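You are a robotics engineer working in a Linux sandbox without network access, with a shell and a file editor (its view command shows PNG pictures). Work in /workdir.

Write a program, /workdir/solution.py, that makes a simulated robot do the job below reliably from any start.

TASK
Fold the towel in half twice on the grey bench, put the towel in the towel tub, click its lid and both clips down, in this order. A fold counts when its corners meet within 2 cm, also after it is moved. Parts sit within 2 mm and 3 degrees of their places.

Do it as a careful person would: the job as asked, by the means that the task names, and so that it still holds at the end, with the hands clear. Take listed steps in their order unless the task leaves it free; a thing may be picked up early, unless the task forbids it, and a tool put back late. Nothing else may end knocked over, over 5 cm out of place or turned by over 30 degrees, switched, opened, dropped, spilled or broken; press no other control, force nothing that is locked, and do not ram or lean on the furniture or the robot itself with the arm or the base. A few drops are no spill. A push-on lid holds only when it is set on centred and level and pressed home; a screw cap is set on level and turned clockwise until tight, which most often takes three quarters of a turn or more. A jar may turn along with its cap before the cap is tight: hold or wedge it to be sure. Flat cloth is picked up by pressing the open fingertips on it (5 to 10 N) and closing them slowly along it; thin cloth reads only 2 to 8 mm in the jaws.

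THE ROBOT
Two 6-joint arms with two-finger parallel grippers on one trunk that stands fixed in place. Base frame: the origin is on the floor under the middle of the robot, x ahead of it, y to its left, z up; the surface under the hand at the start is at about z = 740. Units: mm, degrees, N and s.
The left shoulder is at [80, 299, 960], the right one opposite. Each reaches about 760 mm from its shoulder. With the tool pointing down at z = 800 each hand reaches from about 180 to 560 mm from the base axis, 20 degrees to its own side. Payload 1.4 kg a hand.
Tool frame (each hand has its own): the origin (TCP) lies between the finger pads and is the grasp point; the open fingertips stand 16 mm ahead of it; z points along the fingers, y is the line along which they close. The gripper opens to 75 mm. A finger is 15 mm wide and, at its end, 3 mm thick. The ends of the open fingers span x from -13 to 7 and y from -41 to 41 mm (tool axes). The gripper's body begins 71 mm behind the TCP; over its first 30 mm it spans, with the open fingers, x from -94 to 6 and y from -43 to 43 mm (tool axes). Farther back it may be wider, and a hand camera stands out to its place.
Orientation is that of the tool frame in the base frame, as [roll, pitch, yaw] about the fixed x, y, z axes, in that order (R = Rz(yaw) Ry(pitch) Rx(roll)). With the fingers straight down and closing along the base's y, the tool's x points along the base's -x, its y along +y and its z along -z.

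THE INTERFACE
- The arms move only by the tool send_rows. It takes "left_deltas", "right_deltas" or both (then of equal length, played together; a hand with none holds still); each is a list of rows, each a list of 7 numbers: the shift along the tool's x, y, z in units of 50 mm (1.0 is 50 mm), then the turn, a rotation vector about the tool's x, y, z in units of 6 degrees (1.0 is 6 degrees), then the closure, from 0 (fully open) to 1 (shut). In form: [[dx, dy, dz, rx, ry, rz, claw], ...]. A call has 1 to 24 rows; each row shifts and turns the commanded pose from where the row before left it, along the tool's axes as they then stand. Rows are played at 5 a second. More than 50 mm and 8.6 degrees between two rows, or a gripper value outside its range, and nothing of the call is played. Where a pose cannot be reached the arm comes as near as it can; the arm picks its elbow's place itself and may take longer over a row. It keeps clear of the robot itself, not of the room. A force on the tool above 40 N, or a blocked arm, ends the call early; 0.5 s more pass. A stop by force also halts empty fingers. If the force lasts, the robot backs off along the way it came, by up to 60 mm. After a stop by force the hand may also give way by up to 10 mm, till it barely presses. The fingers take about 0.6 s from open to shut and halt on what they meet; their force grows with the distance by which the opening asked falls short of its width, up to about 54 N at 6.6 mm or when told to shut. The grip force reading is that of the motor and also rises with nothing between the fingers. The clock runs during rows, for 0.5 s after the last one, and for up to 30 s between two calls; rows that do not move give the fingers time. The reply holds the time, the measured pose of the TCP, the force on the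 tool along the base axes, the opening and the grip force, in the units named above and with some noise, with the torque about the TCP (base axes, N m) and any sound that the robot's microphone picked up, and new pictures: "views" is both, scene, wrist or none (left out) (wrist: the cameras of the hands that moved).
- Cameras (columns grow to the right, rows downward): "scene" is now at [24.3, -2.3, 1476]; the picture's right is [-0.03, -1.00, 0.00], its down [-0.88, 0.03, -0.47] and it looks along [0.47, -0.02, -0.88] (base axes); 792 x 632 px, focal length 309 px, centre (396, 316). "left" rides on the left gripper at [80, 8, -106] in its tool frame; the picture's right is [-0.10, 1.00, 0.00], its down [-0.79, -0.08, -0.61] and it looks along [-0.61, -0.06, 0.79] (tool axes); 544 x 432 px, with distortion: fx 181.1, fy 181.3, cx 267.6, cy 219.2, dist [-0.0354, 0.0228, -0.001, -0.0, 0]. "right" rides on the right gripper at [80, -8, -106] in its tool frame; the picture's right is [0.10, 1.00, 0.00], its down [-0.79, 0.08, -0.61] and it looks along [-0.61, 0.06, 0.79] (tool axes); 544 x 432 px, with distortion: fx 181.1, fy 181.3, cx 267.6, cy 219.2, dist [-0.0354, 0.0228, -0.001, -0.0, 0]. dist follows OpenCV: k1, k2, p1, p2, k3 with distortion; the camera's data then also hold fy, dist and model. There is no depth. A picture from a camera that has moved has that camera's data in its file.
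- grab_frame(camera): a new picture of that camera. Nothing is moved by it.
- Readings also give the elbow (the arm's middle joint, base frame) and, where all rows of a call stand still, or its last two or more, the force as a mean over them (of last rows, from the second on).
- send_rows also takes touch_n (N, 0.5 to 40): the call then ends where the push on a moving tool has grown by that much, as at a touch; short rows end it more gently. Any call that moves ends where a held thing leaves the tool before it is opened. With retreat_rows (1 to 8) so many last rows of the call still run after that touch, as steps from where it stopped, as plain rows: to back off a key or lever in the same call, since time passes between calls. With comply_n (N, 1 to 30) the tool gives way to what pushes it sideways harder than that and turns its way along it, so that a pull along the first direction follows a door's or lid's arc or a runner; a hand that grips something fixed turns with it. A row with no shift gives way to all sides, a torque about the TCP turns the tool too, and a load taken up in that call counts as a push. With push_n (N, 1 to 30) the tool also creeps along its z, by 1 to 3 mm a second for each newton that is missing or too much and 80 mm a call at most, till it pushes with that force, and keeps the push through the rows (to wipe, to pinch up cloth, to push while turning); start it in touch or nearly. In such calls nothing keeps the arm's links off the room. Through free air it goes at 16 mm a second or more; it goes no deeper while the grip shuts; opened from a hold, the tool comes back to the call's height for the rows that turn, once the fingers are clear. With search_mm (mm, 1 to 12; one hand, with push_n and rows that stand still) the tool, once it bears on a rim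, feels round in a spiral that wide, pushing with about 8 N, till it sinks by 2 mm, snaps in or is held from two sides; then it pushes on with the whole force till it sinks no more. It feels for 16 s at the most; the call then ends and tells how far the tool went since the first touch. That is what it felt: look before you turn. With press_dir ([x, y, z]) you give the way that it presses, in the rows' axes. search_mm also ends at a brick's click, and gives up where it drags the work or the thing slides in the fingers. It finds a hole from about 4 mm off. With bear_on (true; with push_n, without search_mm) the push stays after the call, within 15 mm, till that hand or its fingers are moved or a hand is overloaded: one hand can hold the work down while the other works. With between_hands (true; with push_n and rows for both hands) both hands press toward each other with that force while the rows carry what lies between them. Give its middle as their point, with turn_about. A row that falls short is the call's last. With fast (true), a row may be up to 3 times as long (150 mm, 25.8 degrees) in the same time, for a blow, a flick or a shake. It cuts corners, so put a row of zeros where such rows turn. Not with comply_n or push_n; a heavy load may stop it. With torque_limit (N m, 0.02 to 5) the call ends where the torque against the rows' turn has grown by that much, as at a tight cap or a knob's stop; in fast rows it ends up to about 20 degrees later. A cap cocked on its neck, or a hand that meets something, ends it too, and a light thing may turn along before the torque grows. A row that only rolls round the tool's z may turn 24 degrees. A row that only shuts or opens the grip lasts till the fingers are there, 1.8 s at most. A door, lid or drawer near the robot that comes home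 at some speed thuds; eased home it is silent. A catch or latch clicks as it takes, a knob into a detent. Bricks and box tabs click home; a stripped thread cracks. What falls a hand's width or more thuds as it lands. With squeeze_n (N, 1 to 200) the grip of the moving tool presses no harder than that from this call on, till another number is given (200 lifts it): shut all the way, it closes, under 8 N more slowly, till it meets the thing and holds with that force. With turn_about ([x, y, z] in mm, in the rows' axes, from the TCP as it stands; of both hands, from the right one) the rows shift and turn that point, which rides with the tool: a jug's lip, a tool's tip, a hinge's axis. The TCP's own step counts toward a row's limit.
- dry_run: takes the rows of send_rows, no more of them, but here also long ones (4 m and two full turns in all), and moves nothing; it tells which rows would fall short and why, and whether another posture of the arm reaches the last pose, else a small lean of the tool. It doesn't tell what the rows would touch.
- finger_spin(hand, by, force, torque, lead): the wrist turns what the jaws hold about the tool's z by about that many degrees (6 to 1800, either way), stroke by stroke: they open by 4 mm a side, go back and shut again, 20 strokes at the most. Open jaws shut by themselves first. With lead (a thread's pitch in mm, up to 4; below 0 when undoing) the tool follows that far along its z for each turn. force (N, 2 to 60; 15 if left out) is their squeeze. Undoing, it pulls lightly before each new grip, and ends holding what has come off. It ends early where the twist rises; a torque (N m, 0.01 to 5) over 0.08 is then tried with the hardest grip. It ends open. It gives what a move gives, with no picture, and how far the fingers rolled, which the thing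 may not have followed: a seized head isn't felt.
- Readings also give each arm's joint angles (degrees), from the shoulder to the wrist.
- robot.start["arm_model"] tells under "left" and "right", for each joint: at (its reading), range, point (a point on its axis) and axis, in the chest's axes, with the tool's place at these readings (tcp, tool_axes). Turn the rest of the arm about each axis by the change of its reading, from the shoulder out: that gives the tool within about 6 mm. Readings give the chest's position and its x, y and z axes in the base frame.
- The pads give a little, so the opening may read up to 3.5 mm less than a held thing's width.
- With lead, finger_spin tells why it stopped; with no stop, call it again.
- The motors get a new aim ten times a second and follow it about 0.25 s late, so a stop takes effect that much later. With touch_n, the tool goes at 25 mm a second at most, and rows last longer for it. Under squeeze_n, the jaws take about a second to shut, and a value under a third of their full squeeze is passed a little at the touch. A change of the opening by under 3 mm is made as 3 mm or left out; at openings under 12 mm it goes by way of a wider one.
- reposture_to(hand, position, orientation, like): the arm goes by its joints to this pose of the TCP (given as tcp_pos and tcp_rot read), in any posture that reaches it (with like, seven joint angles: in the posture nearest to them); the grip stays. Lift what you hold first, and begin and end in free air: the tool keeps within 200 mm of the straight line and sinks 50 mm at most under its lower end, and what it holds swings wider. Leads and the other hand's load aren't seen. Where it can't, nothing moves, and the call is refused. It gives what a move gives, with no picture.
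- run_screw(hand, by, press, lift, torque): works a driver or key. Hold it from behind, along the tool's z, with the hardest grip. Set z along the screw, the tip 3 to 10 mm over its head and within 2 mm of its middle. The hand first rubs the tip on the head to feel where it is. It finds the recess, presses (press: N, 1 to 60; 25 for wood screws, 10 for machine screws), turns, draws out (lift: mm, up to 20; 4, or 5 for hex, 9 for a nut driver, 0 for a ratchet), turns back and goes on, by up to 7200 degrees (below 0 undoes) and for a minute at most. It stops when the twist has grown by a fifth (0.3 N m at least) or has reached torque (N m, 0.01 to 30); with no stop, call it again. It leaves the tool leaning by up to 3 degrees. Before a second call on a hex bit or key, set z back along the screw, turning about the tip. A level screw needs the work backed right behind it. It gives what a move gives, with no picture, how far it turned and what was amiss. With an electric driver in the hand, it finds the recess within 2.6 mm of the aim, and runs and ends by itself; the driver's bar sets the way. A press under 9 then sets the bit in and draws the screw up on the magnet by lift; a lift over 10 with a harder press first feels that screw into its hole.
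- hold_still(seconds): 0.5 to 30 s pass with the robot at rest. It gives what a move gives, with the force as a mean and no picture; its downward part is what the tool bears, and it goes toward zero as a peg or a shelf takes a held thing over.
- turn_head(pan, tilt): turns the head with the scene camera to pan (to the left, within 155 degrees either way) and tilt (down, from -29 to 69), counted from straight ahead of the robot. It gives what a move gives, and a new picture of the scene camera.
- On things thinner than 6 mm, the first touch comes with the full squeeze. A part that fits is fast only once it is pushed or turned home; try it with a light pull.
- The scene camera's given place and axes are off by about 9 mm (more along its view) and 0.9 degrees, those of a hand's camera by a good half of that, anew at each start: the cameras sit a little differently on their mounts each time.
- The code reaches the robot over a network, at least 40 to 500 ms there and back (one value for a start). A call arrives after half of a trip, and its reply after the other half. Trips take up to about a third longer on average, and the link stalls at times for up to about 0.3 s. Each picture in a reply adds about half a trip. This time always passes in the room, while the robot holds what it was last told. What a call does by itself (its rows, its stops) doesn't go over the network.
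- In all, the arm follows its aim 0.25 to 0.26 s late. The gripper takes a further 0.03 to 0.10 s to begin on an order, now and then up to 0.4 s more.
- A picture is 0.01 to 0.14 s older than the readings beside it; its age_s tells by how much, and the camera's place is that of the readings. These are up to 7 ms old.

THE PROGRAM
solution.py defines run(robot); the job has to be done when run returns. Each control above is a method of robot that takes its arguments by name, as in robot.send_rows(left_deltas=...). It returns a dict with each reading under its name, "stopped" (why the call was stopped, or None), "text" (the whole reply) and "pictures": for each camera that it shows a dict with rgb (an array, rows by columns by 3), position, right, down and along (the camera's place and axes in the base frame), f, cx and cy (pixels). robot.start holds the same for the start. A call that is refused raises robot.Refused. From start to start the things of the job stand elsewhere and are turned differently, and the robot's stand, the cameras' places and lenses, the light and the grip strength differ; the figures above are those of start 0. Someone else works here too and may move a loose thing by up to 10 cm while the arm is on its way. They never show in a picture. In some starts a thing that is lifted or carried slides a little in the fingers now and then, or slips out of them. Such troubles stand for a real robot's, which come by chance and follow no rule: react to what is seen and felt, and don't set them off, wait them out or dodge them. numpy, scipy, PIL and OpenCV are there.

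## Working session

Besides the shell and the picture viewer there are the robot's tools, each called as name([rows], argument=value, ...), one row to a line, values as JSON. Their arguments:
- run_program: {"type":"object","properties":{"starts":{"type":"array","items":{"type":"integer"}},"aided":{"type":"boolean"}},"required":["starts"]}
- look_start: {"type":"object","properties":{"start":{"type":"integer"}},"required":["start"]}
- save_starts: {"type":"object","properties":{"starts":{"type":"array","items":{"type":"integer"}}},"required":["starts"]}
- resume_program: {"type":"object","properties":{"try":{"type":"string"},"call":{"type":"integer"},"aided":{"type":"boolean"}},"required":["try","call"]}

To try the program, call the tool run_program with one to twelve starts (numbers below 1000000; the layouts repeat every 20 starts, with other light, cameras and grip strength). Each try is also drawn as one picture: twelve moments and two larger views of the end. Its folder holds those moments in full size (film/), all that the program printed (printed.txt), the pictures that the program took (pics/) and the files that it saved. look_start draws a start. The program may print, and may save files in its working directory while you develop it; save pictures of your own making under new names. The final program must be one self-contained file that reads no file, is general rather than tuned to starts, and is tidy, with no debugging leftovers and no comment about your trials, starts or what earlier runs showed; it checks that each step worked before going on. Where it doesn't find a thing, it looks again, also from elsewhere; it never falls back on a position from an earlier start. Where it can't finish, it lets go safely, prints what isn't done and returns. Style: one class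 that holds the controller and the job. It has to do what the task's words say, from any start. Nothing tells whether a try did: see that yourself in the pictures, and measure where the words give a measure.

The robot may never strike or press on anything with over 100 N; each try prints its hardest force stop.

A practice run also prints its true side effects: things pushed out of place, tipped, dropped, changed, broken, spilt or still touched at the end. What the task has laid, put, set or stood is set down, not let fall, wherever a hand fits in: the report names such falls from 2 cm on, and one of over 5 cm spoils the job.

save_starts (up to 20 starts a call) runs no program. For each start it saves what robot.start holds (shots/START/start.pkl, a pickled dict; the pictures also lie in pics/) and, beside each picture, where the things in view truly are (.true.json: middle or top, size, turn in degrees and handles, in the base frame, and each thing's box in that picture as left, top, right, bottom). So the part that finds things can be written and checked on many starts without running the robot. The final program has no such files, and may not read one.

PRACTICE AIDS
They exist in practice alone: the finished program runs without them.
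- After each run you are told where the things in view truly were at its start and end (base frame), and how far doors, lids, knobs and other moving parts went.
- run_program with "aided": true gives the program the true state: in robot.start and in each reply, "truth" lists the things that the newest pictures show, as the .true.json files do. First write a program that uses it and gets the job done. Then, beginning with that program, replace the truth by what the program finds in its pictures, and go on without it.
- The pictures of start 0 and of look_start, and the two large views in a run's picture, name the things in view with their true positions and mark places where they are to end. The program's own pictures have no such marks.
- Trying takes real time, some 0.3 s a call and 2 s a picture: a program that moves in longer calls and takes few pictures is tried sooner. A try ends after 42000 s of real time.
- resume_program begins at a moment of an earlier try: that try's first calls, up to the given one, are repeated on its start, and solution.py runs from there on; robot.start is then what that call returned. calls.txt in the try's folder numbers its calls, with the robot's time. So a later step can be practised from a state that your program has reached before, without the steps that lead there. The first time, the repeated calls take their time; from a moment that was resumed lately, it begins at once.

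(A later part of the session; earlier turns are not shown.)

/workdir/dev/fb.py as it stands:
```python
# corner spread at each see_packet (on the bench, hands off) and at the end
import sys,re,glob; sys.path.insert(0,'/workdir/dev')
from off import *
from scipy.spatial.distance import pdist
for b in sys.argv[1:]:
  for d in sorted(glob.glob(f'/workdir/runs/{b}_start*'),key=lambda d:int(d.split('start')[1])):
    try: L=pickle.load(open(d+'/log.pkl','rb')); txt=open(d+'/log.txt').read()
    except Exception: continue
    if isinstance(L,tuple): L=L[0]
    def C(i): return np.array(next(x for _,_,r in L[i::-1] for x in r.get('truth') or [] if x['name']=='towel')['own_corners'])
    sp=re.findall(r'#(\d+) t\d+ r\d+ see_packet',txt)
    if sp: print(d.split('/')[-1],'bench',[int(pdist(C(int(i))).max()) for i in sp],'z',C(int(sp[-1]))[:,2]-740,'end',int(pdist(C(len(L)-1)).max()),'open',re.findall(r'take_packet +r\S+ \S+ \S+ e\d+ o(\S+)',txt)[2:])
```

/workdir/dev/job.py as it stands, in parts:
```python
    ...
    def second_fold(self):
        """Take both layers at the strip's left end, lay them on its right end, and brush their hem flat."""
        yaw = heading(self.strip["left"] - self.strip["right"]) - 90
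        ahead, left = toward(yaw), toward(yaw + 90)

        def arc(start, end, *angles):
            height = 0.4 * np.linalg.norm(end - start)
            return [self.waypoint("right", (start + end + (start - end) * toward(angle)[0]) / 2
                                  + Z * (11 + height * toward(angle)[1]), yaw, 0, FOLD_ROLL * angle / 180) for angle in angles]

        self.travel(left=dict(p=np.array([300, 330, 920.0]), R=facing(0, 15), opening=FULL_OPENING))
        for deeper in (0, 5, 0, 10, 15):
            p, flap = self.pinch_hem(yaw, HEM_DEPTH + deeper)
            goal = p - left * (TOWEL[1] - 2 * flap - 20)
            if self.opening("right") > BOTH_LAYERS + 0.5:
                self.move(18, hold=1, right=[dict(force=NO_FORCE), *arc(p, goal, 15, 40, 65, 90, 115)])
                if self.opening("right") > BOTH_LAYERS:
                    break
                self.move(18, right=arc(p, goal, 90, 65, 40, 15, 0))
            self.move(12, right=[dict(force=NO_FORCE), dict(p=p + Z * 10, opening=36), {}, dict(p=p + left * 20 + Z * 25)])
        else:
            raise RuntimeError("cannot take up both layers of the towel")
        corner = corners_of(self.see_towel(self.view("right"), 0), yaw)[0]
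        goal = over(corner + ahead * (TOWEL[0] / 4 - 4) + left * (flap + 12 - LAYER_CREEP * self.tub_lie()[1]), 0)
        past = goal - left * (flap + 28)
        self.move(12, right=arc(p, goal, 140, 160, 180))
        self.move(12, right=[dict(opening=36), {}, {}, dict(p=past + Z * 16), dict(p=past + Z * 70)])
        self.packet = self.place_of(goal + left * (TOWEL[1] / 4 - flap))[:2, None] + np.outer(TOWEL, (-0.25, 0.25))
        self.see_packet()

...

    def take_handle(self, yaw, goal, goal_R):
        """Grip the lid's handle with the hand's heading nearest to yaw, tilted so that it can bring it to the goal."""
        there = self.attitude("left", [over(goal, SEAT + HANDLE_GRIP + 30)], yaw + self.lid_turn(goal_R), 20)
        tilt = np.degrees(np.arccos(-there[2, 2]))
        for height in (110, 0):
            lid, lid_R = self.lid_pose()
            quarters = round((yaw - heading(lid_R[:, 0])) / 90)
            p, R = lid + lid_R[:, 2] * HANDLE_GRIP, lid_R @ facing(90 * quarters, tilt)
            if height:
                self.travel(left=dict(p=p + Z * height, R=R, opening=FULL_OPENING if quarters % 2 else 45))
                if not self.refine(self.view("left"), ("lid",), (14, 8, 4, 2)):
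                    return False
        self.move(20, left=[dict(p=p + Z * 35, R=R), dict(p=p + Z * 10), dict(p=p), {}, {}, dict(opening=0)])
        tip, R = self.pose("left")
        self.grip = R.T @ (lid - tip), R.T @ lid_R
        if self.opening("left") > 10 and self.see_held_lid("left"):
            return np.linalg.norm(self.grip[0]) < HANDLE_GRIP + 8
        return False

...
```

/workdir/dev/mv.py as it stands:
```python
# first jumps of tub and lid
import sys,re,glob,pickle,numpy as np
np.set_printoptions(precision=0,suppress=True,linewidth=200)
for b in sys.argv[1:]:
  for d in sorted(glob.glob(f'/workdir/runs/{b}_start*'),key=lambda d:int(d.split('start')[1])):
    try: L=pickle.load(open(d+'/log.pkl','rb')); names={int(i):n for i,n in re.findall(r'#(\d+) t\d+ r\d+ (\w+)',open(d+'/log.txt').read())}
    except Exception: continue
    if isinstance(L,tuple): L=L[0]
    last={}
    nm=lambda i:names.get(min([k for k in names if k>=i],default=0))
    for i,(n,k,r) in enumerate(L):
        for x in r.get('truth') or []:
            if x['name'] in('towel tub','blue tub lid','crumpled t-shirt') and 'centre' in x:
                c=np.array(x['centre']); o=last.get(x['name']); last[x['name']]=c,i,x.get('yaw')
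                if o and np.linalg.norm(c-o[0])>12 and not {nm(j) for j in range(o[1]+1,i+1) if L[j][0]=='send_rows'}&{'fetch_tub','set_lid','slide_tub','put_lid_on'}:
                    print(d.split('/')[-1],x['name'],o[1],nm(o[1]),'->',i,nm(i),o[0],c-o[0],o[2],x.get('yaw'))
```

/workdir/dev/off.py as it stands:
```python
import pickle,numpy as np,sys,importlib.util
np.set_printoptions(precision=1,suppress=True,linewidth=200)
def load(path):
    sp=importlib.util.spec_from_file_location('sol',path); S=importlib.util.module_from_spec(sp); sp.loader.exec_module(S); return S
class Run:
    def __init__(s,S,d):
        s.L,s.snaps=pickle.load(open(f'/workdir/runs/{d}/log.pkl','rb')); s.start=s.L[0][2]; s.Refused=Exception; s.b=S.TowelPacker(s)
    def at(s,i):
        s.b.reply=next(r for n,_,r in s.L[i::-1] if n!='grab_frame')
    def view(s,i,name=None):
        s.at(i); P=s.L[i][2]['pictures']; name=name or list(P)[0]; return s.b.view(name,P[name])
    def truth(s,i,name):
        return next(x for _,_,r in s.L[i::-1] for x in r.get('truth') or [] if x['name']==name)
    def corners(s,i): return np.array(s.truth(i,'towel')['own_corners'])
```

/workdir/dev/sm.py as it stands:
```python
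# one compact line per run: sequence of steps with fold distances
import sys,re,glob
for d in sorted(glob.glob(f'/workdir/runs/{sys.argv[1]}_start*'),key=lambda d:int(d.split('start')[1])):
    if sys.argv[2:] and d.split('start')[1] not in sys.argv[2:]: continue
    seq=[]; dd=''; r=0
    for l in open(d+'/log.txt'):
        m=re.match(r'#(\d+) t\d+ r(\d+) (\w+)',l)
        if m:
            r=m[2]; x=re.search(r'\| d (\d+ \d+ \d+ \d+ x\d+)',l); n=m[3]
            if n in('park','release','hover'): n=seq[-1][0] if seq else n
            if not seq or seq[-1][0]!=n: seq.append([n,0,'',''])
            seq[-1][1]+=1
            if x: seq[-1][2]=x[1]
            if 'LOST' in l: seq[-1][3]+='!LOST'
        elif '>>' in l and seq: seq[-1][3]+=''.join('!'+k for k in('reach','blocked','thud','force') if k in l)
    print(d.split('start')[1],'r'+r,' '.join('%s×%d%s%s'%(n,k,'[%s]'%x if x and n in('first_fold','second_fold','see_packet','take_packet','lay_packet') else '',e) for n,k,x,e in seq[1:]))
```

run_program(starts=[20,21,23,24,26,30,31,32,35,37,38,39], aided=true)

```text
start 20: the program ran to its end; ended at 253 s after 115 calls; force stops 0; side effects: none; picture: runs/019_start20/film.png
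truly, at the start (base frame, mm): towel middle [389.0, -105.0, 742.0], its own corners [[247.0, -282.0, 743.0], [527.0, -281.0, 741.0], [538.0, 70.0, 741.0], [243.0, 71.0, 741.0]], 95% lying open; grey bench top [469.0, 350.0, 740.0], turned -90.0 degrees; towel tub top [608.0, 284.0, 744.0], turned -103.0 degrees; towel tub middle [608.0, 284.0, 769.0], turned -103.0 degrees; blue tub lid middle [340.0, 230.0, 758.0], turned 95.0 degrees; left tub clip middle [352.0, 98.0, 754.0], turned to 99.8 degrees (shut 0.0, open 100.0); right tub clip middle [328.0, 362.0, 754.0], turned to 99.8 degrees (shut 0.0, open 100.0); crumpled t-shirt middle [372.0, 545.0, 770.0], its own corners (two of the hem, then the upper outer ends) [[295.0, 565.0, 742.0], [361.0, 516.0, 744.0], [360.0, 459.0, 741.0], [317.0, 634.0, 741.0]], the middle of its top edge [471.0, 520.0, 749.0], 18% lying open
truly, at the end (base frame, mm): grey bench top [469.0, 350.0, 740.0], turned -90.0 degrees; towel tub middle [601.0, 276.0, 769.0], turned -103.0 degrees; blue tub lid middle [601.0, 276.0, 808.0], turned 77.0 degrees; crumpled t-shirt middle [372.0, 545.0, 770.0], its own corners (two of the hem, then the upper outer ends) [[295.0, 565.0, 742.0], [361.0, 516.0, 744.0], [360.0, 459.0, 741.0], [317.0, 634.0, 741.0]], the middle of its top edge [471.0, 520.0, 749.0], 18% lying open; folded orange t-shirt middle [372.0, 835.0, 771.0], turned -89.0 degrees; folded orange t-shirt middle [381.0, 828.0, 750.0], turned -91.0 degrees; right tub clip middle [628.0, 393.0, 785.0], turned to -0.0 degrees (shut 0.0, open 100.0)
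truly, parts that move: left tub clip turns from 0 (shut) to 100 (open) degrees: 99.8 at the start, -0 to 99.8 on the way, -0 at the end; right tub clip turns from 0 (shut) to 100 (open) degrees: 99.8 at the start, -0 to 99.8 on the way, -0 at the end
The towel lies folded in the tub, and the lid and both clips are down.

start 21: the program ran to its end; ended at 255 s after 121 calls; force stops 0; side effects: none; picture: runs/019_start21/film.png
truly, at the start (base frame, mm): towel middle [389.0, -105.0, 742.0], its own corners [[247.0, -282.0, 743.0], [527.0, -281.0, 741.0], [538.0, 70.0, 741.0], [243.0, 71.0, 741.0]], 95% lying open; grey bench top [469.0, 350.0, 740.0], turned -90.0 degrees; towel tub top [600.0, 241.0, 744.0], turned -95.0 degrees; towel tub middle [600.0, 241.0, 769.0], turned -95.0 degrees; blue tub lid middle [337.0, 254.0, 758.0], turned -92.0 degrees; right tub clip middle [333.0, 121.0, 754.0], turned to 99.9 degrees (shut 0.0, open 100.0); left tub clip middle [340.0, 386.0, 754.0], turned to 99.9 degrees (shut 0.0, open 100.0); crumpled t-shirt middle [372.0, 545.0, 770.0], its own corners (two of the hem, then the upper outer ends) [[295.0, 565.0, 742.0], [361.0, 516.0, 744.0], [360.0, 459.0, 741.0], [317.0, 634.0, 741.0]], the middle of its top edge [471.0, 520.0, 749.0], 18% lying open
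truly, at the end (base frame, mm): grey bench top [469.0, 350.0, 740.0], turned -90.0 degrees; towel tub middle [599.0, 235.0, 769.0], turned -95.0 degrees; blue tub lid middle [599.0, 235.0, 808.0], turned -95.0 degrees; crumpled t-shirt middle [372.0, 545.0, 770.0], its own corners (two of the hem, then the upper outer ends) [[295.0, 565.0, 742.0], [361.0, 516.0, 744.0], [360.0, 459.0, 741.0], [317.0, 634.0, 741.0]], the middle of its top edge [471.0, 520.0, 749.0], 18% lying open; folded orange t-shirt middle [372.0, 835.0, 771.0], turned -89.0 degrees; folded orange t-shirt middle [381.0, 828.0, 750.0], turned -91.0 degrees; left tub clip middle [609.0, 355.0, 785.0], turned to -0.0 degrees (shut 0.0, open 100.0)
truly, parts that move: right tub clip turns from 0 (shut) to 100 (open) degrees: 99.9 at the start, -0 to 99.9 on the way, -0 at the end; left tub clip turns from 0 (shut) to 100 (open) degrees: 99.9 at the start, -0 to 99.9 on the way, -0 at the end
The towel lies folded in the tub, and the lid and both clips are down.

start 23: the program ran to its end; ended at 265 s after 131 calls; force stops 0; side effects: none; picture: runs/019_start23/film.png
truly, at the start (base frame, mm): towel middle [463.0, -212.0, 742.0], its own corners [[319.0, -388.0, 743.0], [600.0, -389.0, 741.0], [613.0, -38.0, 741.0], [318.0, -35.0, 741.0]], 95% lying open; grey bench top [519.0, 250.0, 740.0], turned -90.0 degrees; towel tub top [652.0, 154.0, 744.0], turned 69.0 degrees; towel tub middle [652.0, 154.0, 769.0], turned 69.0 degrees; blue tub lid middle [389.0, 155.0, 758.0], turned -90.0 degrees; crumpled t-shirt middle [422.0, 445.0, 770.0], its own corners (two of the hem, then the upper outer ends) [[345.0, 465.0, 742.0], [411.0, 416.0, 744.0], [410.0,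 359.0, 741.0], [367.0, 534.0, 741.0]], the middle of its top edge [521.0, 420.0, 749.0], 18% lying open; left tub clip middle [389.0, 288.0, 754.0], turned to 99.9 degrees (shut 0.0, open 100.0); right tub clip middle [389.0, 22.0, 754.0], turned to 99.9 degrees (shut 0.0, open 100.0); folded orange t-shirt middle [422.0, 735.0, 771.0], turned -89.0 degrees; folded orange t-shirt middle [431.0, 728.0, 750.0], turned -91.0 degrees
truly, at the end (base frame, mm): grey bench top [519.0, 250.0, 740.0], turned -90.0 degrees; towel tub middle [647.0, 139.0, 769.0], turned 68.0 degrees; blue tub lid middle [647.0, 139.0, 808.0], turned -112.0 degrees; crumpled t-shirt middle [422.0, 445.0, 770.0], its own corners (two of the hem, then the upper outer ends) [[345.0, 465.0, 742.0], [411.0, 416.0, 744.0], [410.0, 359.0, 741.0], [367.0, 534.0, 741.0]], the middle of its top edge [521.0, 420.0, 749.0], 18% lying open; folded orange t-shirt middle [422.0, 735.0, 771.0], turned -89.0 degrees; folded orange t-shirt middle [431.0, 728.0, 750.0], turned -91.0 degrees
truly, parts that move: left tub clip turns from 0 (shut) to 100 (open) degrees: 99.9 at the start, -0 to 99.9 on the way, -0 at the end; right tub clip turns from 0 (shut) to 100 (open) degrees: 99.9 at the start, -0 to 99.9 on the way, -0 at the end; mailer front wall turns from 90 (shut) to 0 (open) degrees: 0 at the start, 0 to 0 on the way, 0 at the end
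The towel lies folded in the tub, and the lid and both clips are down.

start 24: the program ran to its end; ended at 243 s after 113 calls; force stops 0; side effects: none; picture: runs/019_start24/film.png
truly, at the start (base frame, mm): towel middle [389.0, -155.0, 742.0], its own corners [[247.0, -332.0, 743.0], [527.0, -331.0, 741.0], [538.0, 20.0, 741.0], [243.0, 21.0, 741.0]], 95% lying open; grey bench top [469.0, 300.0, 740.0], turned -90.0 degrees; towel tub top [599.0, 161.0, 744.0], turned 96.0 degrees; towel tub middle [599.0, 161.0, 769.0], turned 96.0 degrees; blue tub lid middle [336.0, 170.0, 758.0], turned -86.0 degrees; right tub clip middle [345.0, 38.0, 754.0], turned to 99.9 degrees (shut 0.0, open 100.0); left tub clip middle [328.0, 303.0, 754.0], turned to 99.9 degrees (shut 0.0, open 100.0); crumpled t-shirt middle [372.0, 495.0, 770.0], its own corners (two of the hem, then the upper outer ends) [[295.0, 515.0, 742.0], [361.0, 466.0, 744.0], [360.0, 409.0, 741.0], [317.0, 584.0, 741.0]], the middle of its top edge [471.0, 470.0, 749.0], 18% lying open
truly, at the end (base frame, mm): grey bench top [469.0, 300.0, 740.0], turned -90.0 degrees; towel tub middle [591.0, 159.0, 769.0], turned 96.0 degrees; blue tub lid middle [591.0, 159.0, 808.0], turned -84.0 degrees; crumpled t-shirt middle [372.0, 495.0, 770.0], its own corners (two of the hem, then the upper outer ends) [[295.0, 515.0, 742.0], [361.0, 466.0, 744.0], [360.0, 409.0, 741.0], [317.0, 584.0, 741.0]], the middle of its top edge [471.0, 470.0, 749.0], 18% lying open; folded orange t-shirt middle [372.0, 785.0, 771.0], turned -89.0 degrees; folded orange t-shirt middle [381.0, 778.0, 750.0], turned -91.0 degrees
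truly, parts that move: right tub clip turns from 0 (shut) to 100 (open) degrees: 99.9 at the start, -0 to 99.9 on the way, -0 at the end; left tub clip turns from 0 (shut) to 100 (open) degrees: 99.9 at the start, -0 to 99.9 on the way, -0 at the end
The towel lies folded in the tub, and the lid and both clips are down.

start 26: the program ran to its end; ended at 270 s after 113 calls; force stops 0; side effects: none; picture: runs/019_start26/film.png
truly, at the start (base frame, mm): towel middle [389.0, -155.0, 742.0], its own corners [[247.0, -332.0, 743.0], [527.0, -331.0, 741.0], [538.0, 20.0, 741.0], [243.0, 21.0, 741.0]], 95% lying open; grey bench top [469.0, 300.0, 740.0], turned -90.0 degrees; towel tub top [614.0, 160.0, 744.0], turned 168.0 degrees; towel tub middle [614.0, 160.0, 769.0], turned 168.0 degrees; blue tub lid middle [332.0, 173.0, 758.0], turned -92.0 degrees; right tub clip middle [327.0, 40.0, 754.0], turned to 99.9 degrees (shut 0.0, open 100.0); left tub clip middle [337.0, 305.0, 754.0], turned to 99.9 degrees (shut 0.0, open 100.0); crumpled t-shirt middle [372.0, 495.0, 770.0], its own corners (two of the hem, then the upper outer ends) [[295.0, 515.0, 742.0], [361.0, 466.0, 744.0], [360.0, 409.0, 741.0], [317.0, 584.0, 741.0]], the middle of its top edge [471.0, 470.0, 749.0], 18% lying open
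truly, at the end (base frame, mm): grey bench top [469.0, 300.0, 740.0], turned -90.0 degrees; towel tub middle [607.0, 152.0, 769.0], turned 167.0 degrees; blue tub lid middle [607.0, 152.0, 808.0], turned -13.0 degrees; crumpled t-shirt middle [372.0, 495.0, 770.0], its own corners (two of the hem, then the upper outer ends) [[295.0, 515.0, 742.0], [361.0, 466.0, 744.0], [360.0, 409.0, 741.0], [317.0, 584.0, 741.0]], the middle of its top edge [471.0, 470.0, 749.0], 18% lying open; folded orange t-shirt middle [372.0, 785.0, 771.0], turned -89.0 degrees; folded orange t-shirt middle [381.0, 778.0, 750.0], turned -91.0 degrees
truly, parts that move: right tub clip turns from 0 (shut) to 100 (open) degrees: 99.9 at the start, -0 to 99.9 on the way, -0 at the end; left tub clip turns from 0 (shut) to 100 (open) degrees: 99.9 at the start, -0 to 99.9 on the way, -0 at the end
The towel lies folded in the tub, and the lid and both clips are down.

start 30: the program ran to its end; ended at 323 s after 123 calls; force stops 0; side effects: none; picture: runs/019_start30/film.png
truly, at the start (base frame, mm): towel middle [401.0, -167.0, 742.0], its own corners [[258.0, -343.0, 743.0], [539.0, -343.0, 741.0], [550.0, 8.0, 741.0], [255.0, 10.0, 741.0]], 93% lying open; grey bench top [469.0, 300.0, 740.0], turned -90.0 degrees; towel tub top [584.0, 193.0, 744.0], turned 93.0 degrees; towel tub middle [584.0, 193.0, 769.0], turned 93.0 degrees; blue tub lid middle [340.0, 162.0, 758.0], turned -87.0 degrees; right tub clip middle [347.0, 30.0, 754.0], turned to 99.9 degrees (shut 0.0, open 100.0); crumpled t-shirt middle [372.0, 495.0, 770.0], its own corners (two of the hem, then the upper outer ends) [[295.0, 515.0, 742.0], [361.0, 466.0, 744.0], [360.0, 409.0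, 741.0], [317.0, 584.0, 741.0]], the middle of its top edge [471.0, 470.0, 749.0], 18% lying open; left tub clip middle [334.0, 294.0, 754.0], turned to 99.9 degrees (shut 0.0, open 100.0); folded orange t-shirt middle [372.0, 785.0, 771.0], turned -89.0 degrees; folded orange t-shirt middle [381.0, 778.0, 750.0], turned -91.0 degrees
truly, at the end (base frame, mm): grey bench top [469.0, 300.0, 740.0], turned -90.0 degrees; towel tub middle [567.0, 184.0, 769.0], turned 93.0 degrees; blue tub lid middle [567.0, 184.0, 808.0], turned -87.0 degrees; crumpled t-shirt middle [372.0, 495.0, 770.0], its own corners (two of the hem, then the upper outer ends) [[295.0, 515.0, 742.0], [361.0, 466.0, 744.0], [360.0, 409.0, 741.0], [317.0, 584.0, 741.0]], the middle of its top edge [471.0, 470.0, 749.0], 18% lying open; folded orange t-shirt middle [372.0, 785.0, 771.0], turned -89.0 degrees; folded orange t-shirt middle [381.0, 778.0, 750.0], turned -91.0 degrees; left tub clip middle [561.0, 304.0, 785.0], turned to -0.0 degrees (shut 0.0, open 100.0)
truly, parts that move: right tub clip turns from 0 (shut) to 100 (open) degrees: 99.9 at the start, 0 to 99.9 on the way, -0 at the end; left tub clip turns from 0 (shut) to 100 (open) degrees: 99.9 at the start, -0 to 99.9 on the way, -0 at the end
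The towel lies folded in the tub, and the lid and both clips are down.

start 31: the program ran to its end; ended at 277 s after 126 calls; force stops 0; side effects: none; picture: runs/019_start31/film.png
truly, at the start (base frame, mm): towel middle [461.0, -158.0, 742.0], its own corners [[324.0, -340.0, 743.0], [605.0, -330.0, 741.0], [604.0, 22.0, 741.0], [309.0, 13.0, 741.0]], 94% lying open; grey bench top [519.0, 300.0, 740.0], turned -90.0 degrees; towel tub top [653.0, 190.0, 744.0], turned -9.0 degrees; towel tub middle [653.0, 190.0, 769.0], turned -9.0 degrees; blue tub lid middle [387.0, 178.0, 758.0], turned -91.0 degrees; right tub clip middle [384.0, 46.0, 754.0], turned to 99.9 degrees (shut 0.0, open 100.0); crumpled t-shirt middle [422.0, 495.0, 770.0], its own corners (two of the hem, then the upper outer ends) [[345.0, 515.0, 742.0], [411.0, 466.0, 744.0], [410.0, 409.0, 741.0], [367.0, 584.0, 741.0]], the middle of its top edge [521.0, 470.0, 749.0], 18% lying open; left tub clip middle [389.0, 311.0, 754.0], turned to 99.9 degrees (shut 0.0, open 100.0); folded orange t-shirt middle [422.0, 785.0, 771.0], turned -89.0 degrees; folded orange t-shirt middle [431.0, 778.0, 750.0], turned -91.0 degrees
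truly, at the end (base frame, mm): grey bench top [519.0, 300.0, 740.0], turned -90.0 degrees; towel tub middle [639.0, 173.0, 769.0], turned -11.0 degrees; blue tub lid middle [639.0, 173.0, 808.0], turned -11.0 degrees; crumpled t-shirt middle [422.0, 495.0, 770.0], its own corners (two of the hem, then the upper outer ends) [[345.0, 515.0, 742.0], [411.0, 466.0, 744.0], [410.0, 409.0, 741.0], [367.0, 584.0, 741.0]], the middle of its top edge [521.0, 470.0, 749.0], 18% lying open; folded orange t-shirt middle [422.0, 785.0, 771.0], turned -89.0 degrees; folded orange t-shirt middle [431.0, 778.0, 750.0], turned -91.0 degrees
truly, parts that move: right tub clip turns from 0 (shut) to 100 (open) degrees: 99.9 at the start, -0 to 99.9 on the way, -0 at the end; left tub clip turns from 0 (shut) to 100 (open) degrees: 99.9 at the start, -0 to 99.9 on the way, -0 at the end; mailer front wall turns from 90 (shut) to 0 (open) degrees: 0 at the start, 0 to 0 on the way, 0 at the end
The towel lies folded in the tub, and the lid and both clips are down.

start 32: the program ran to its end; ended at 308 s after 133 calls; force stops 0; side effects: none; picture: runs/019_start32/film.png
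truly, at the start (base frame, mm): towel middle [360.0, -105.0, 742.0], its own corners [[204.0, -270.0, 743.0], [483.0, -292.0, 741.0], [522.0, 57.0, 741.0], [228.0, 82.0, 741.0]], 94% lying open; grey bench top [469.0, 350.0, 740.0], turned -90.0 degrees; towel tub top [602.0, 313.0, 744.0], turned -81.0 degrees; towel tub middle [602.0, 313.0, 769.0], turned -81.0 degrees; blue tub lid middle [350.0, 229.0, 758.0], turned -92.0 degrees; right tub clip middle [345.0, 97.0, 754.0], turned to 99.9 degrees (shut 0.0, open 100.0); crumpled t-shirt middle [372.0, 545.0, 770.0], its own corners (two of the hem, then the upper outer ends) [[295.0, 565.0, 742.0], [361.0, 516.0, 744.0], [360.0, 459.0, 741.0], [317.0, 634.0, 741.0]], the middle of its top edge [471.0, 520.0, 749.0], 18% lying open; left tub clip middle [355.0, 362.0, 754.0], turned to 99.9 degrees (shut 0.0, open 100.0); folded orange t-shirt middle [372.0, 835.0, 771.0], turned -89.0 degrees; folded orange t-shirt middle [381.0, 828.0, 750.0], turned -91.0 degrees
truly, at the end (base frame, mm): grey bench top [469.0, 350.0, 740.0], turned -90.0 degrees; towel tub middle [585.0, 315.0, 769.0], turned -81.0 degrees; blue tub lid middle [585.0, 315.0, 808.0], turned -81.0 degrees; crumpled t-shirt middle [372.0, 545.0, 770.0], its own corners (two of the hem, then the upper outer ends) [[295.0, 565.0, 742.0], [361.0, 516.0, 744.0], [360.0, 459.0, 741.0], [317.0, 634.0, 741.0]], the middle of its top edge [471.0, 520.0, 749.0], 18% lying open; folded orange t-shirt middle [372.0, 835.0, 771.0], turned -89.0 degrees; folded orange t-shirt middle [381.0, 828.0, 750.0], turned -91.0 degrees; left tub clip middle [566.0, 434.0, 785.0], turned to -0.0 degrees (shut 0.0, open 100.0)
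truly, parts that move: right tub clip turns from 0 (shut) to 100 (open) degrees: 99.9 at the start, -0 to 99.9 on the way, -0 at the end; left tub clip turns from 0 (shut) to 100 (open) degrees: 99.9 at the start, -0 to 99.9 on the way, -0 at the end
The towel lies folded in the tub, and the lid and both clips are down.

start 35: the program ran to its end; ended at 293 s after 125 calls; force stops 0; side effects: none; picture: runs/019_start35/film.png
truly, at the start (base frame, mm): towel middle [518.0, -155.0, 742.0], its own corners [[375.0, -332.0, 743.0], [656.0, -332.0, 741.0], [667.0, 20.0, 741.0], [372.0, 21.0, 741.0]], 94% lying open; grey bench top [569.0, 300.0, 740.0], turned -90.0 degrees; towel tub top [696.0, 251.0, 744.0], turned 6.0 degrees; towel tub middle [696.0, 251.0, 769.0], turned 6.0 degrees; blue tub lid middle [429.0, 185.0, 758.0], turned -84.0 degrees; left tub clip middle [416.0, 316.0, 754.0], turned to 99.9 degrees (shut 0.0, open 100.0); right tub clip middle [442.0, 53.0, 754.0], turned to 99.9 degrees (shut 0.0, open 100.0); crumpled t-shirt middle [472.0, 495.0, 770.0], its own corners (two of the hem, then the upper outer ends) [[395.0, 515.0, 742.0], [461.0, 466.0, 744.0], [460.0, 409.0, 741.0], [417.0, 584.0, 741.0]], the middle of its top edge [571.0, 470.0, 749.0], 18% lying open
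truly, at the end (base frame, mm): grey bench top [569.0, 300.0, 740.0], turned -90.0 degrees; towel tub top [692.0, 247.0, 744.0], turned 5.0 degrees; towel tub middle [692.0, 247.0, 769.0], turned 5.0 degrees; blue tub lid middle [692.0, 247.0, 808.0], turned 5.0 degrees; crumpled t-shirt middle [472.0, 495.0, 770.0], its own corners (two of the hem, then the upper outer ends) [[395.0, 515.0, 742.0], [461.0, 466.0, 744.0], [460.0, 409.0, 741.0], [417.0, 584.0, 741.0]], the middle of its top edge [571.0, 470.0, 749.0], 18% lying open; folded orange t-shirt middle [472.0, 785.0, 771.0], turned -89.0 degrees; folded orange t-shirt middle [481.0, 778.0, 750.0], turned -91.0 degrees
truly, parts that move: left tub clip turns from 0 (shut) to 100 (open) degrees: 99.9 at the start, -0 to 99.9 on the way, -0 at the end; right tub clip turns from 0 (shut) to 100 (open) degrees: 99.9 at the start, -0 to 99.9 on the way, -0 at the end; mailer right front ear turns from 90 (shut) to 0 (open) degrees: -0 at the start, -0 to -0 on the way, -0 at the end; mailer front wall turns from 90 (shut) to 0 (open) degrees: 0 at the start, 0 to 0 on the way, 0 at the end
The towel lies folded in the tub, and the lid and both clips are down.

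start 37: the program ran to its end; ended at 271 s after 116 calls; force stops 0; side effects: none; picture: runs/019_start37/film.png
truly, at the start (base frame, mm): towel middle [428.0, -167.0, 742.0], its own corners [[268.0, -328.0, 743.0], [547.0, -357.0, 741.0], [594.0, -9.0, 741.0], [301.0, 23.0, 741.0]], 94% lying open; grey bench top [469.0, 250.0, 740.0], turned -90.0 degrees; towel tub top [607.0, 186.0, 744.0], turned -84.0 degrees; towel tub middle [607.0, 186.0, 769.0], turned -84.0 degrees; blue tub lid middle [346.0, 156.0, 758.0], turned -89.0 degrees; right tub clip middle [349.0, 23.0, 754.0], turned to 99.9 degrees (shut 0.0, open 100.0); left tub clip middle [343.0, 288.0, 754.0], turned to 99.9 degrees (shut 0.0, open 100.0); crumpled t-shirt middle [372.0, 445.0, 770.0], its own corners (two of the hem, then the upper outer ends) [[295.0, 465.0, 742.0], [361.0, 416.0, 744.0], [360.0, 359.0, 741.0], [317.0, 534.0, 741.0]], the middle of its top edge [471.0, 420.0, 749.0], 18% lying open
truly, at the end (base frame, mm): grey bench top [469.0, 250.0, 740.0], turned -90.0 degrees; towel tub middle [597.0, 190.0, 769.0], turned -84.0 degrees; blue tub lid middle [597.0, 190.0, 808.0], turned -84.0 degrees; crumpled t-shirt middle [372.0, 445.0, 770.0], its own corners (two of the hem, then the upper outer ends) [[295.0, 465.0, 742.0], [361.0, 416.0, 744.0], [360.0, 359.0, 741.0], [317.0, 534.0, 741.0]], the middle of its top edge [471.0, 420.0, 749.0], 18% lying open; folded orange t-shirt middle [372.0, 735.0, 771.0], turned -89.0 degrees; folded orange t-shirt middle [381.0, 728.0, 750.0], turned -91.0 degrees
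truly, parts that move: right tub clip turns from 0 (shut) to 100 (open) degrees: 99.9 at the start, -0 to 99.9 on the way, -0 at the end; left tub clip turns from 0 (shut) to 100 (open) degrees: 99.9 at the start, -0 to 99.9 on the way, -0 at the end
The towel lies folded in the tub, and the lid and both clips are down.

start 38: the program ran to its end; ended at 257 s after 115 calls; force stops 0; side effects: none; picture: runs/019_start38/film.png
truly, at the start (base frame, mm): towel middle [460.0, -4.0, 742.0], its own corners [[305.0, -170.0, 743.0], [585.0, -190.0, 741.0], [621.0, 160.0, 741.0], [327.0, 182.0, 741.0]], 94% lying open; grey bench top [519.0, 450.0, 740.0], turned -90.0 degrees; towel tub top [646.0, 409.0, 744.0], turned -101.0 degrees; towel tub middle [646.0, 409.0, 769.0], turned -101.0 degrees; blue tub lid middle [390.0, 349.0, 758.0], turned -89.0 degrees; left tub clip middle [388.0, 482.0, 754.0], turned to 99.9 degrees (shut 0.0, open 100.0); right tub clip middle [392.0, 216.0, 754.0], turned to 99.9 degrees (shut 0.0, open 100.0); crumpled t-shirt middle [422.0, 645.0, 770.0], its own corners (two of the hem, then the upper outer ends) [[345.0, 665.0, 742.0], [411.0, 616.0, 744.0], [410.0, 559.0, 741.0], [367.0, 734.0, 741.0]], the middle of its top edge [521.0, 620.0, 749.0], 18% lying open
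truly, at the end (base frame, mm): grey bench top [519.0, 450.0, 740.0], turned -90.0 degrees; towel tub middle [649.0, 405.0, 769.0], turned -102.0 degrees; blue tub lid middle [649.0, 405.0, 808.0], turned -102.0 degrees; crumpled t-shirt middle [422.0, 645.0, 770.0], its own corners (two of the hem, then the upper outer ends) [[345.0, 665.0, 742.0], [411.0, 616.0, 744.0], [410.0, 559.0, 741.0], [367.0, 734.0, 741.0]], the middle of its top edge [521.0, 620.0, 749.0], 18% lying open
truly, parts that move: left tub clip turns from 0 (shut) to 100 (open) degrees: 99.9 at the start, -0 to 99.9 on the way, -0 at the end; right tub clip turns from 0 (shut) to 100 (open) degrees: 99.9 at the start, -0 to 99.9 on the way, -0 at the end; mailer front wall turns from 90 (shut) to 0 (open) degrees: 0 at the start, 0 to 0 on the way, 0 at the end
The towel lies folded in the tub, and the lid and both clips are down.

start 39: the program ran to its end; ended at 296 s after 131 calls; force stops 0; side effects: none; picture: runs/019_start39/film.png
truly, at the start (base frame, mm): towel middle [370.0, -190.0, 742.0], its own corners [[233.0, -372.0, 743.0], [513.0, -362.0, 741.0], [513.0, -11.0, 741.0], [218.0, -19.0, 741.0]], 94% lying open; grey bench top [469.0, 250.0, 740.0], turned -90.0 degrees; towel tub top [620.0, 154.0, 744.0], turned -92.0 degrees; towel tub middle [620.0, 154.0, 769.0], turned -92.0 degrees; blue tub lid middle [355.0, 149.0, 758.0], turned -92.0 degrees; crumpled t-shirt middle [372.0, 445.0, 770.0], its own corners (two of the hem, then the upper outer ends) [[295.0, 465.0, 742.0], [361.0, 416.0, 744.0], [360.0, 359.0, 741.0], [317.0, 534.0, 741.0]], the middle of its top edge [471.0, 420.0, 749.0], 18% lying open; right tub clip middle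 [351.0, 17.0, 754.0], turned to 99.9 degrees (shut 0.0, open 100.0); left tub clip middle [359.0, 282.0, 754.0], turned to 99.9 degrees (shut 0.0, open 100.0); folded orange t-shirt middle [372.0, 735.0, 771.0], turned -89.0 degrees; folded orange t-shirt middle [381.0, 728.0, 750.0], turned -91.0 degrees
truly, at the end (base frame, mm): grey bench top [469.0, 250.0, 740.0], turned -90.0 degrees; towel tub middle [611.0, 145.0, 769.0], turned -92.0 degrees; blue tub lid middle [611.0, 145.0, 808.0], turned -92.0 degrees; crumpled t-shirt middle [372.0, 445.0, 770.0], its own corners (two of the hem, then the upper outer ends) [[295.0, 465.0, 742.0], [361.0, 416.0, 744.0], [360.0, 359.0, 741.0], [317.0, 534.0, 741.0]], the middle of its top edge [471.0, 420.0, 749.0], 18% lying open; folded orange t-shirt middle [372.0, 735.0, 771.0], turned -89.0 degrees; folded orange t-shirt middle [381.0, 728.0, 750.0], turned -91.0 degrees
truly, parts that move: right tub clip turns from 0 (shut) to 100 (open) degrees: 99.9 at the start, -0 to 99.9 on the way, -0 at the end; left tub clip turns from 0 (shut) to 100 (open) degrees: 99.9 at the start, -0 to 99.9 on the way, -0 at the end
The towel lies folded in the tub, and the lid and both clips are down.
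```

```bash
cd /workdir/dev; cp core.py core_019.py; cp job.py job_019.py; python3 fb.py 019; python3 sm.py 019 | sed 's/see_packet/see/g; s/_packet//g; s/take_handle/handle/g' ; python3 mv.py 019
```

```text
019_start20 bench [16, 14] z [-1. -5.  9.  2.] end 10 open ['8.1', '4.8', '4.8']
019_start21 bench [24, 30, 30, 32] z [-23. -24.   8. -13.] end 23 open ['8.1', '4.6', '4.6']
019_start23 bench [15, 15] z [ 0. -4. 11.  3.] end 7 open ['4.4', '4.4', '4.4']
019_start24 bench [15, 14] z [ 1. -2. 12.  7.] end 8 open ['4.6', '4.6', '4.6']
019_start26 bench [20, 17] z [-1. -6. 11.  2.] end 10 open ['4.8', '4.8', '4.8']
019_start30 bench [20, 18] z [-2. -4.  1. -6.] end 14 open ['4.3', '4.3', '4.7']
019_start31 bench [18] z [ 2. -4. 14.  5.] end 12 open ['5.0', '4.8', '4.8']
019_start32 bench [77, 76, 74, 73] z [3. 0. 7. 3.] end 77 open ['11.1', '3.6', '30.3', '75.0', '24.3', '12.0', '4.5', '4.5']
019_start35 bench [18, 15, 16, 16] z [-14. -15.   1.  -7.] end 10 open ['6.5', '5.8', '5.4']
019_start37 bench [25, 26, 25] z [ 5.  1. 14.  1.] end 17 open ['4.4', '4.4', '4.4']
019_start38 bench [15, 16] z [ 5.  0. 12.  7.] end 8 open ['4.4', '4.4', '4.4']
019_start39 bench [21, 32, 27] z [ 2. -7. 11.  5.] end 26 open ['4.8', '4.6', '4.5']
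20 r1852 drag_towel×4 press×1 pinch×1 first_fold×3[7 6 355 358 x360] second_fold×1 pinch_hem×1 press×1 pinch×1 second_fold×3[7 11 3 16 x13] see×1 slide×2 see×2[7 9 3 14 x11] take_tub×2 take×5[8 16 7 25 x21] fetch_tub×3 lay×4[7 6 3 11 x10] handle×2 set_lid×7 slide_tub×2 close_clip×16 handle×2 slide_tub×3
21 r1909 drag_towel×4 press×1 pinch×1 first_fold×3[7 5 356 358 x360] second_fold×1 pinch_hem×1 press×1 pinch×1 second_fold×3[7 16 9 23 x24] see×1[7 16 10 23 x24] slide×2 see×1 slide×2 see×1[6 23 10 30 x29] slide×2 see×2[7 23 15 32 x31] take_tub×2 take×5[17 24 21 56 x39] fetch_tub×3 lay×4[5 19 3 23 x22] handle×2 set_lid×6 slide_tub×2 close_clip×16 handle×2 slide_tub×3
23 r1934 drag_towel×8!reach!reach!reach!reach!reach!reach!reach!reach!reach!reach!reach press×1 pinch×1 first_fold×3[7 3 358 356 x360] second_fold×1 pinch_hem×1 press×1 pinch×1 second_fold×3[7 9 4 15 x12] see×1 slide×2 see×2 take_tub×2 take×5[5 25 26 48 x49] fetch_tub×3 lay×4[5 3 3 7 x6] handle×2 set_lid×7 slide_tub×2 close_clip×17 handle×2 slide_tub×3
24 r1909 drag_towel×4 press×1 pinch×1 first_fold×3[7 6 358 357 x361] second_fold×1 pinch_hem×1 press×1 pinch×1 second_fold×3[7 11 3 15 x12] see×1 slide×2 see×2 take_tub×2 take×5[9 22 11 36 x31] fetch_tub×3 lay×4[6 5 4 8 x9] handle×2 set_lid×6 slide_tub×2 close_clip×17 handle×2 slide_tub×3
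26 r1992 drag_towel×4 press×1 pinch×1 first_fold×3[5 6 355 359 x360] second_fold×1 pinch_hem×1 press×1 pinch×1 second_fold×3[5 9 7 20 x16] see×1 slide×2 see×2[5 10 3 17 x13] take_tub×2 take×5[7 15 24 42 x37] fetch_tub×3 lay×4[5 2 7 10 x9] handle×2 set_lid×6 slide_tub×2 close_clip×16 handle×2 slide_tub×3
30 r2518 drag_towel×4 press×2 pinch×3 press×1 pinch×1 first_fold×3[7 7 357 358 x361] second_fold×1 pinch_hem×1 press×1 pinch×1 second_fold×3[6 10 17 20 x20] see×1 slide×2 see×2 take_tub×2 take×5[7 10 22 32 x29] fetch_tub×3 lay×4[5 5 12 14 x14] handle×2 set_lid×7 slide_tub×2 close_clip×16 handle×2 slide_tub×3
31 r1946 drag_towel×8!reach!reach!reach!reach press×3 pinch×1 first_fold×3[8 3 357 355 x357] second_fold×1 pinch_hem×1 press×1 pinch×1 second_fold×3[8 12 3 18 x14] see×2 take_tub×2 take×5[10 3 16 24 x23] fetch_tub×3 lay×4[10 3 7 11 x12] handle×2 set_lid×7 slide_tub×2 close_clip×17 handle×2 slide_tub×3
32 r2274 drag_towel×4 press×2 pinch×1 first_fold×3[16 68 358 358 x374] second_fold×1 pinch_hem×1 press×1 pinch×1 second_fold×1[16 67 355 324 x340] pinch_hem×1 press×1 pinch×1 second_fold×3[16 32 49 66 x77] see×1 slide×2 see×2[15 32 49 65 x76] take_tub×2 take×5[16 44 32 63 x74] see×1[16 45 31 64 x74] slide×2 see×1 take×5[15 55 17 62 x71] fetch_tub×3 lay×4[14 61 14 71 x76] handle×2 set_lid×7 slide_tub×2 close_clip×15 handle×2 slide_tub×3
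35 r2337 drag_towel×4 press×2 pinch×1 first_fold×3[7 5 358 356 x362] second_fold×1 pinch_hem×1 press×1 pinch×1 second_fold×3[5 11 9 19 x19] see×1[5 10 9 18 x18] slide×2 see×1 slide×2 see×1[5 9 9 16 x16] slide×2 see×2 take_tub×2 take×5[19 6 33 48 x48] fetch_tub×3 lay×4[7 7 5 10 x11] handle×2 set_lid×6 slide_tub×2 close_clip×17 handle×2 slide_tub×3
37 r2004 drag_towel×4 press×1 pinch×1 first_fold×3[9 7 357 354 x360] second_fold×1 pinch_hem×1 press×1 pinch×1 second_fold×3[7 22 24 19 x25] see×1 slide×2 see×1 slide×2 see×2 take_tub×2 take×5[10 18 25 15 x23] fetch_tub×3 lay×4[8 18 17 13 x17] handle×2 set_lid×6 slide_tub×2 close_clip×16 handle×2 slide_tub×3
38 r1906 drag_towel×4 press×2 pinch×1 first_fold×3[9 9 357 356 x362] second_fold×1 pinch_hem×1 press×1 pinch×1 second_fold×3[8 12 8 15 x15] see×1 slide×2 see×2 take_tub×2 take×5[9 6 36 41 x42] fetch_tub×3 lay×4[5 7 3 7 x8] handle×2 set_lid×6 slide_tub×2 close_clip×15 handle×2 slide_tub×3
39 r1977 drag_towel×4 press×1 pinch×1 first_fold×3[5 8 355 359 x360] second_fold×1 pinch_hem×1 press×1 pinch×1 second_fold×3[9 17 14 21 x16] see×1 slide×2 see×1 slide×2 see×2 take_tub×2 take×5[9 16 9 22 x16] fetch_tub×3 lay×4[8 15 5 26 x20] handle×2 set_lid×3!LOST handle×2 set_lid×3!LOST handle×2 set_lid×6 slide_tub×2 close_clip×15 handle×2 slide_tub×3
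```

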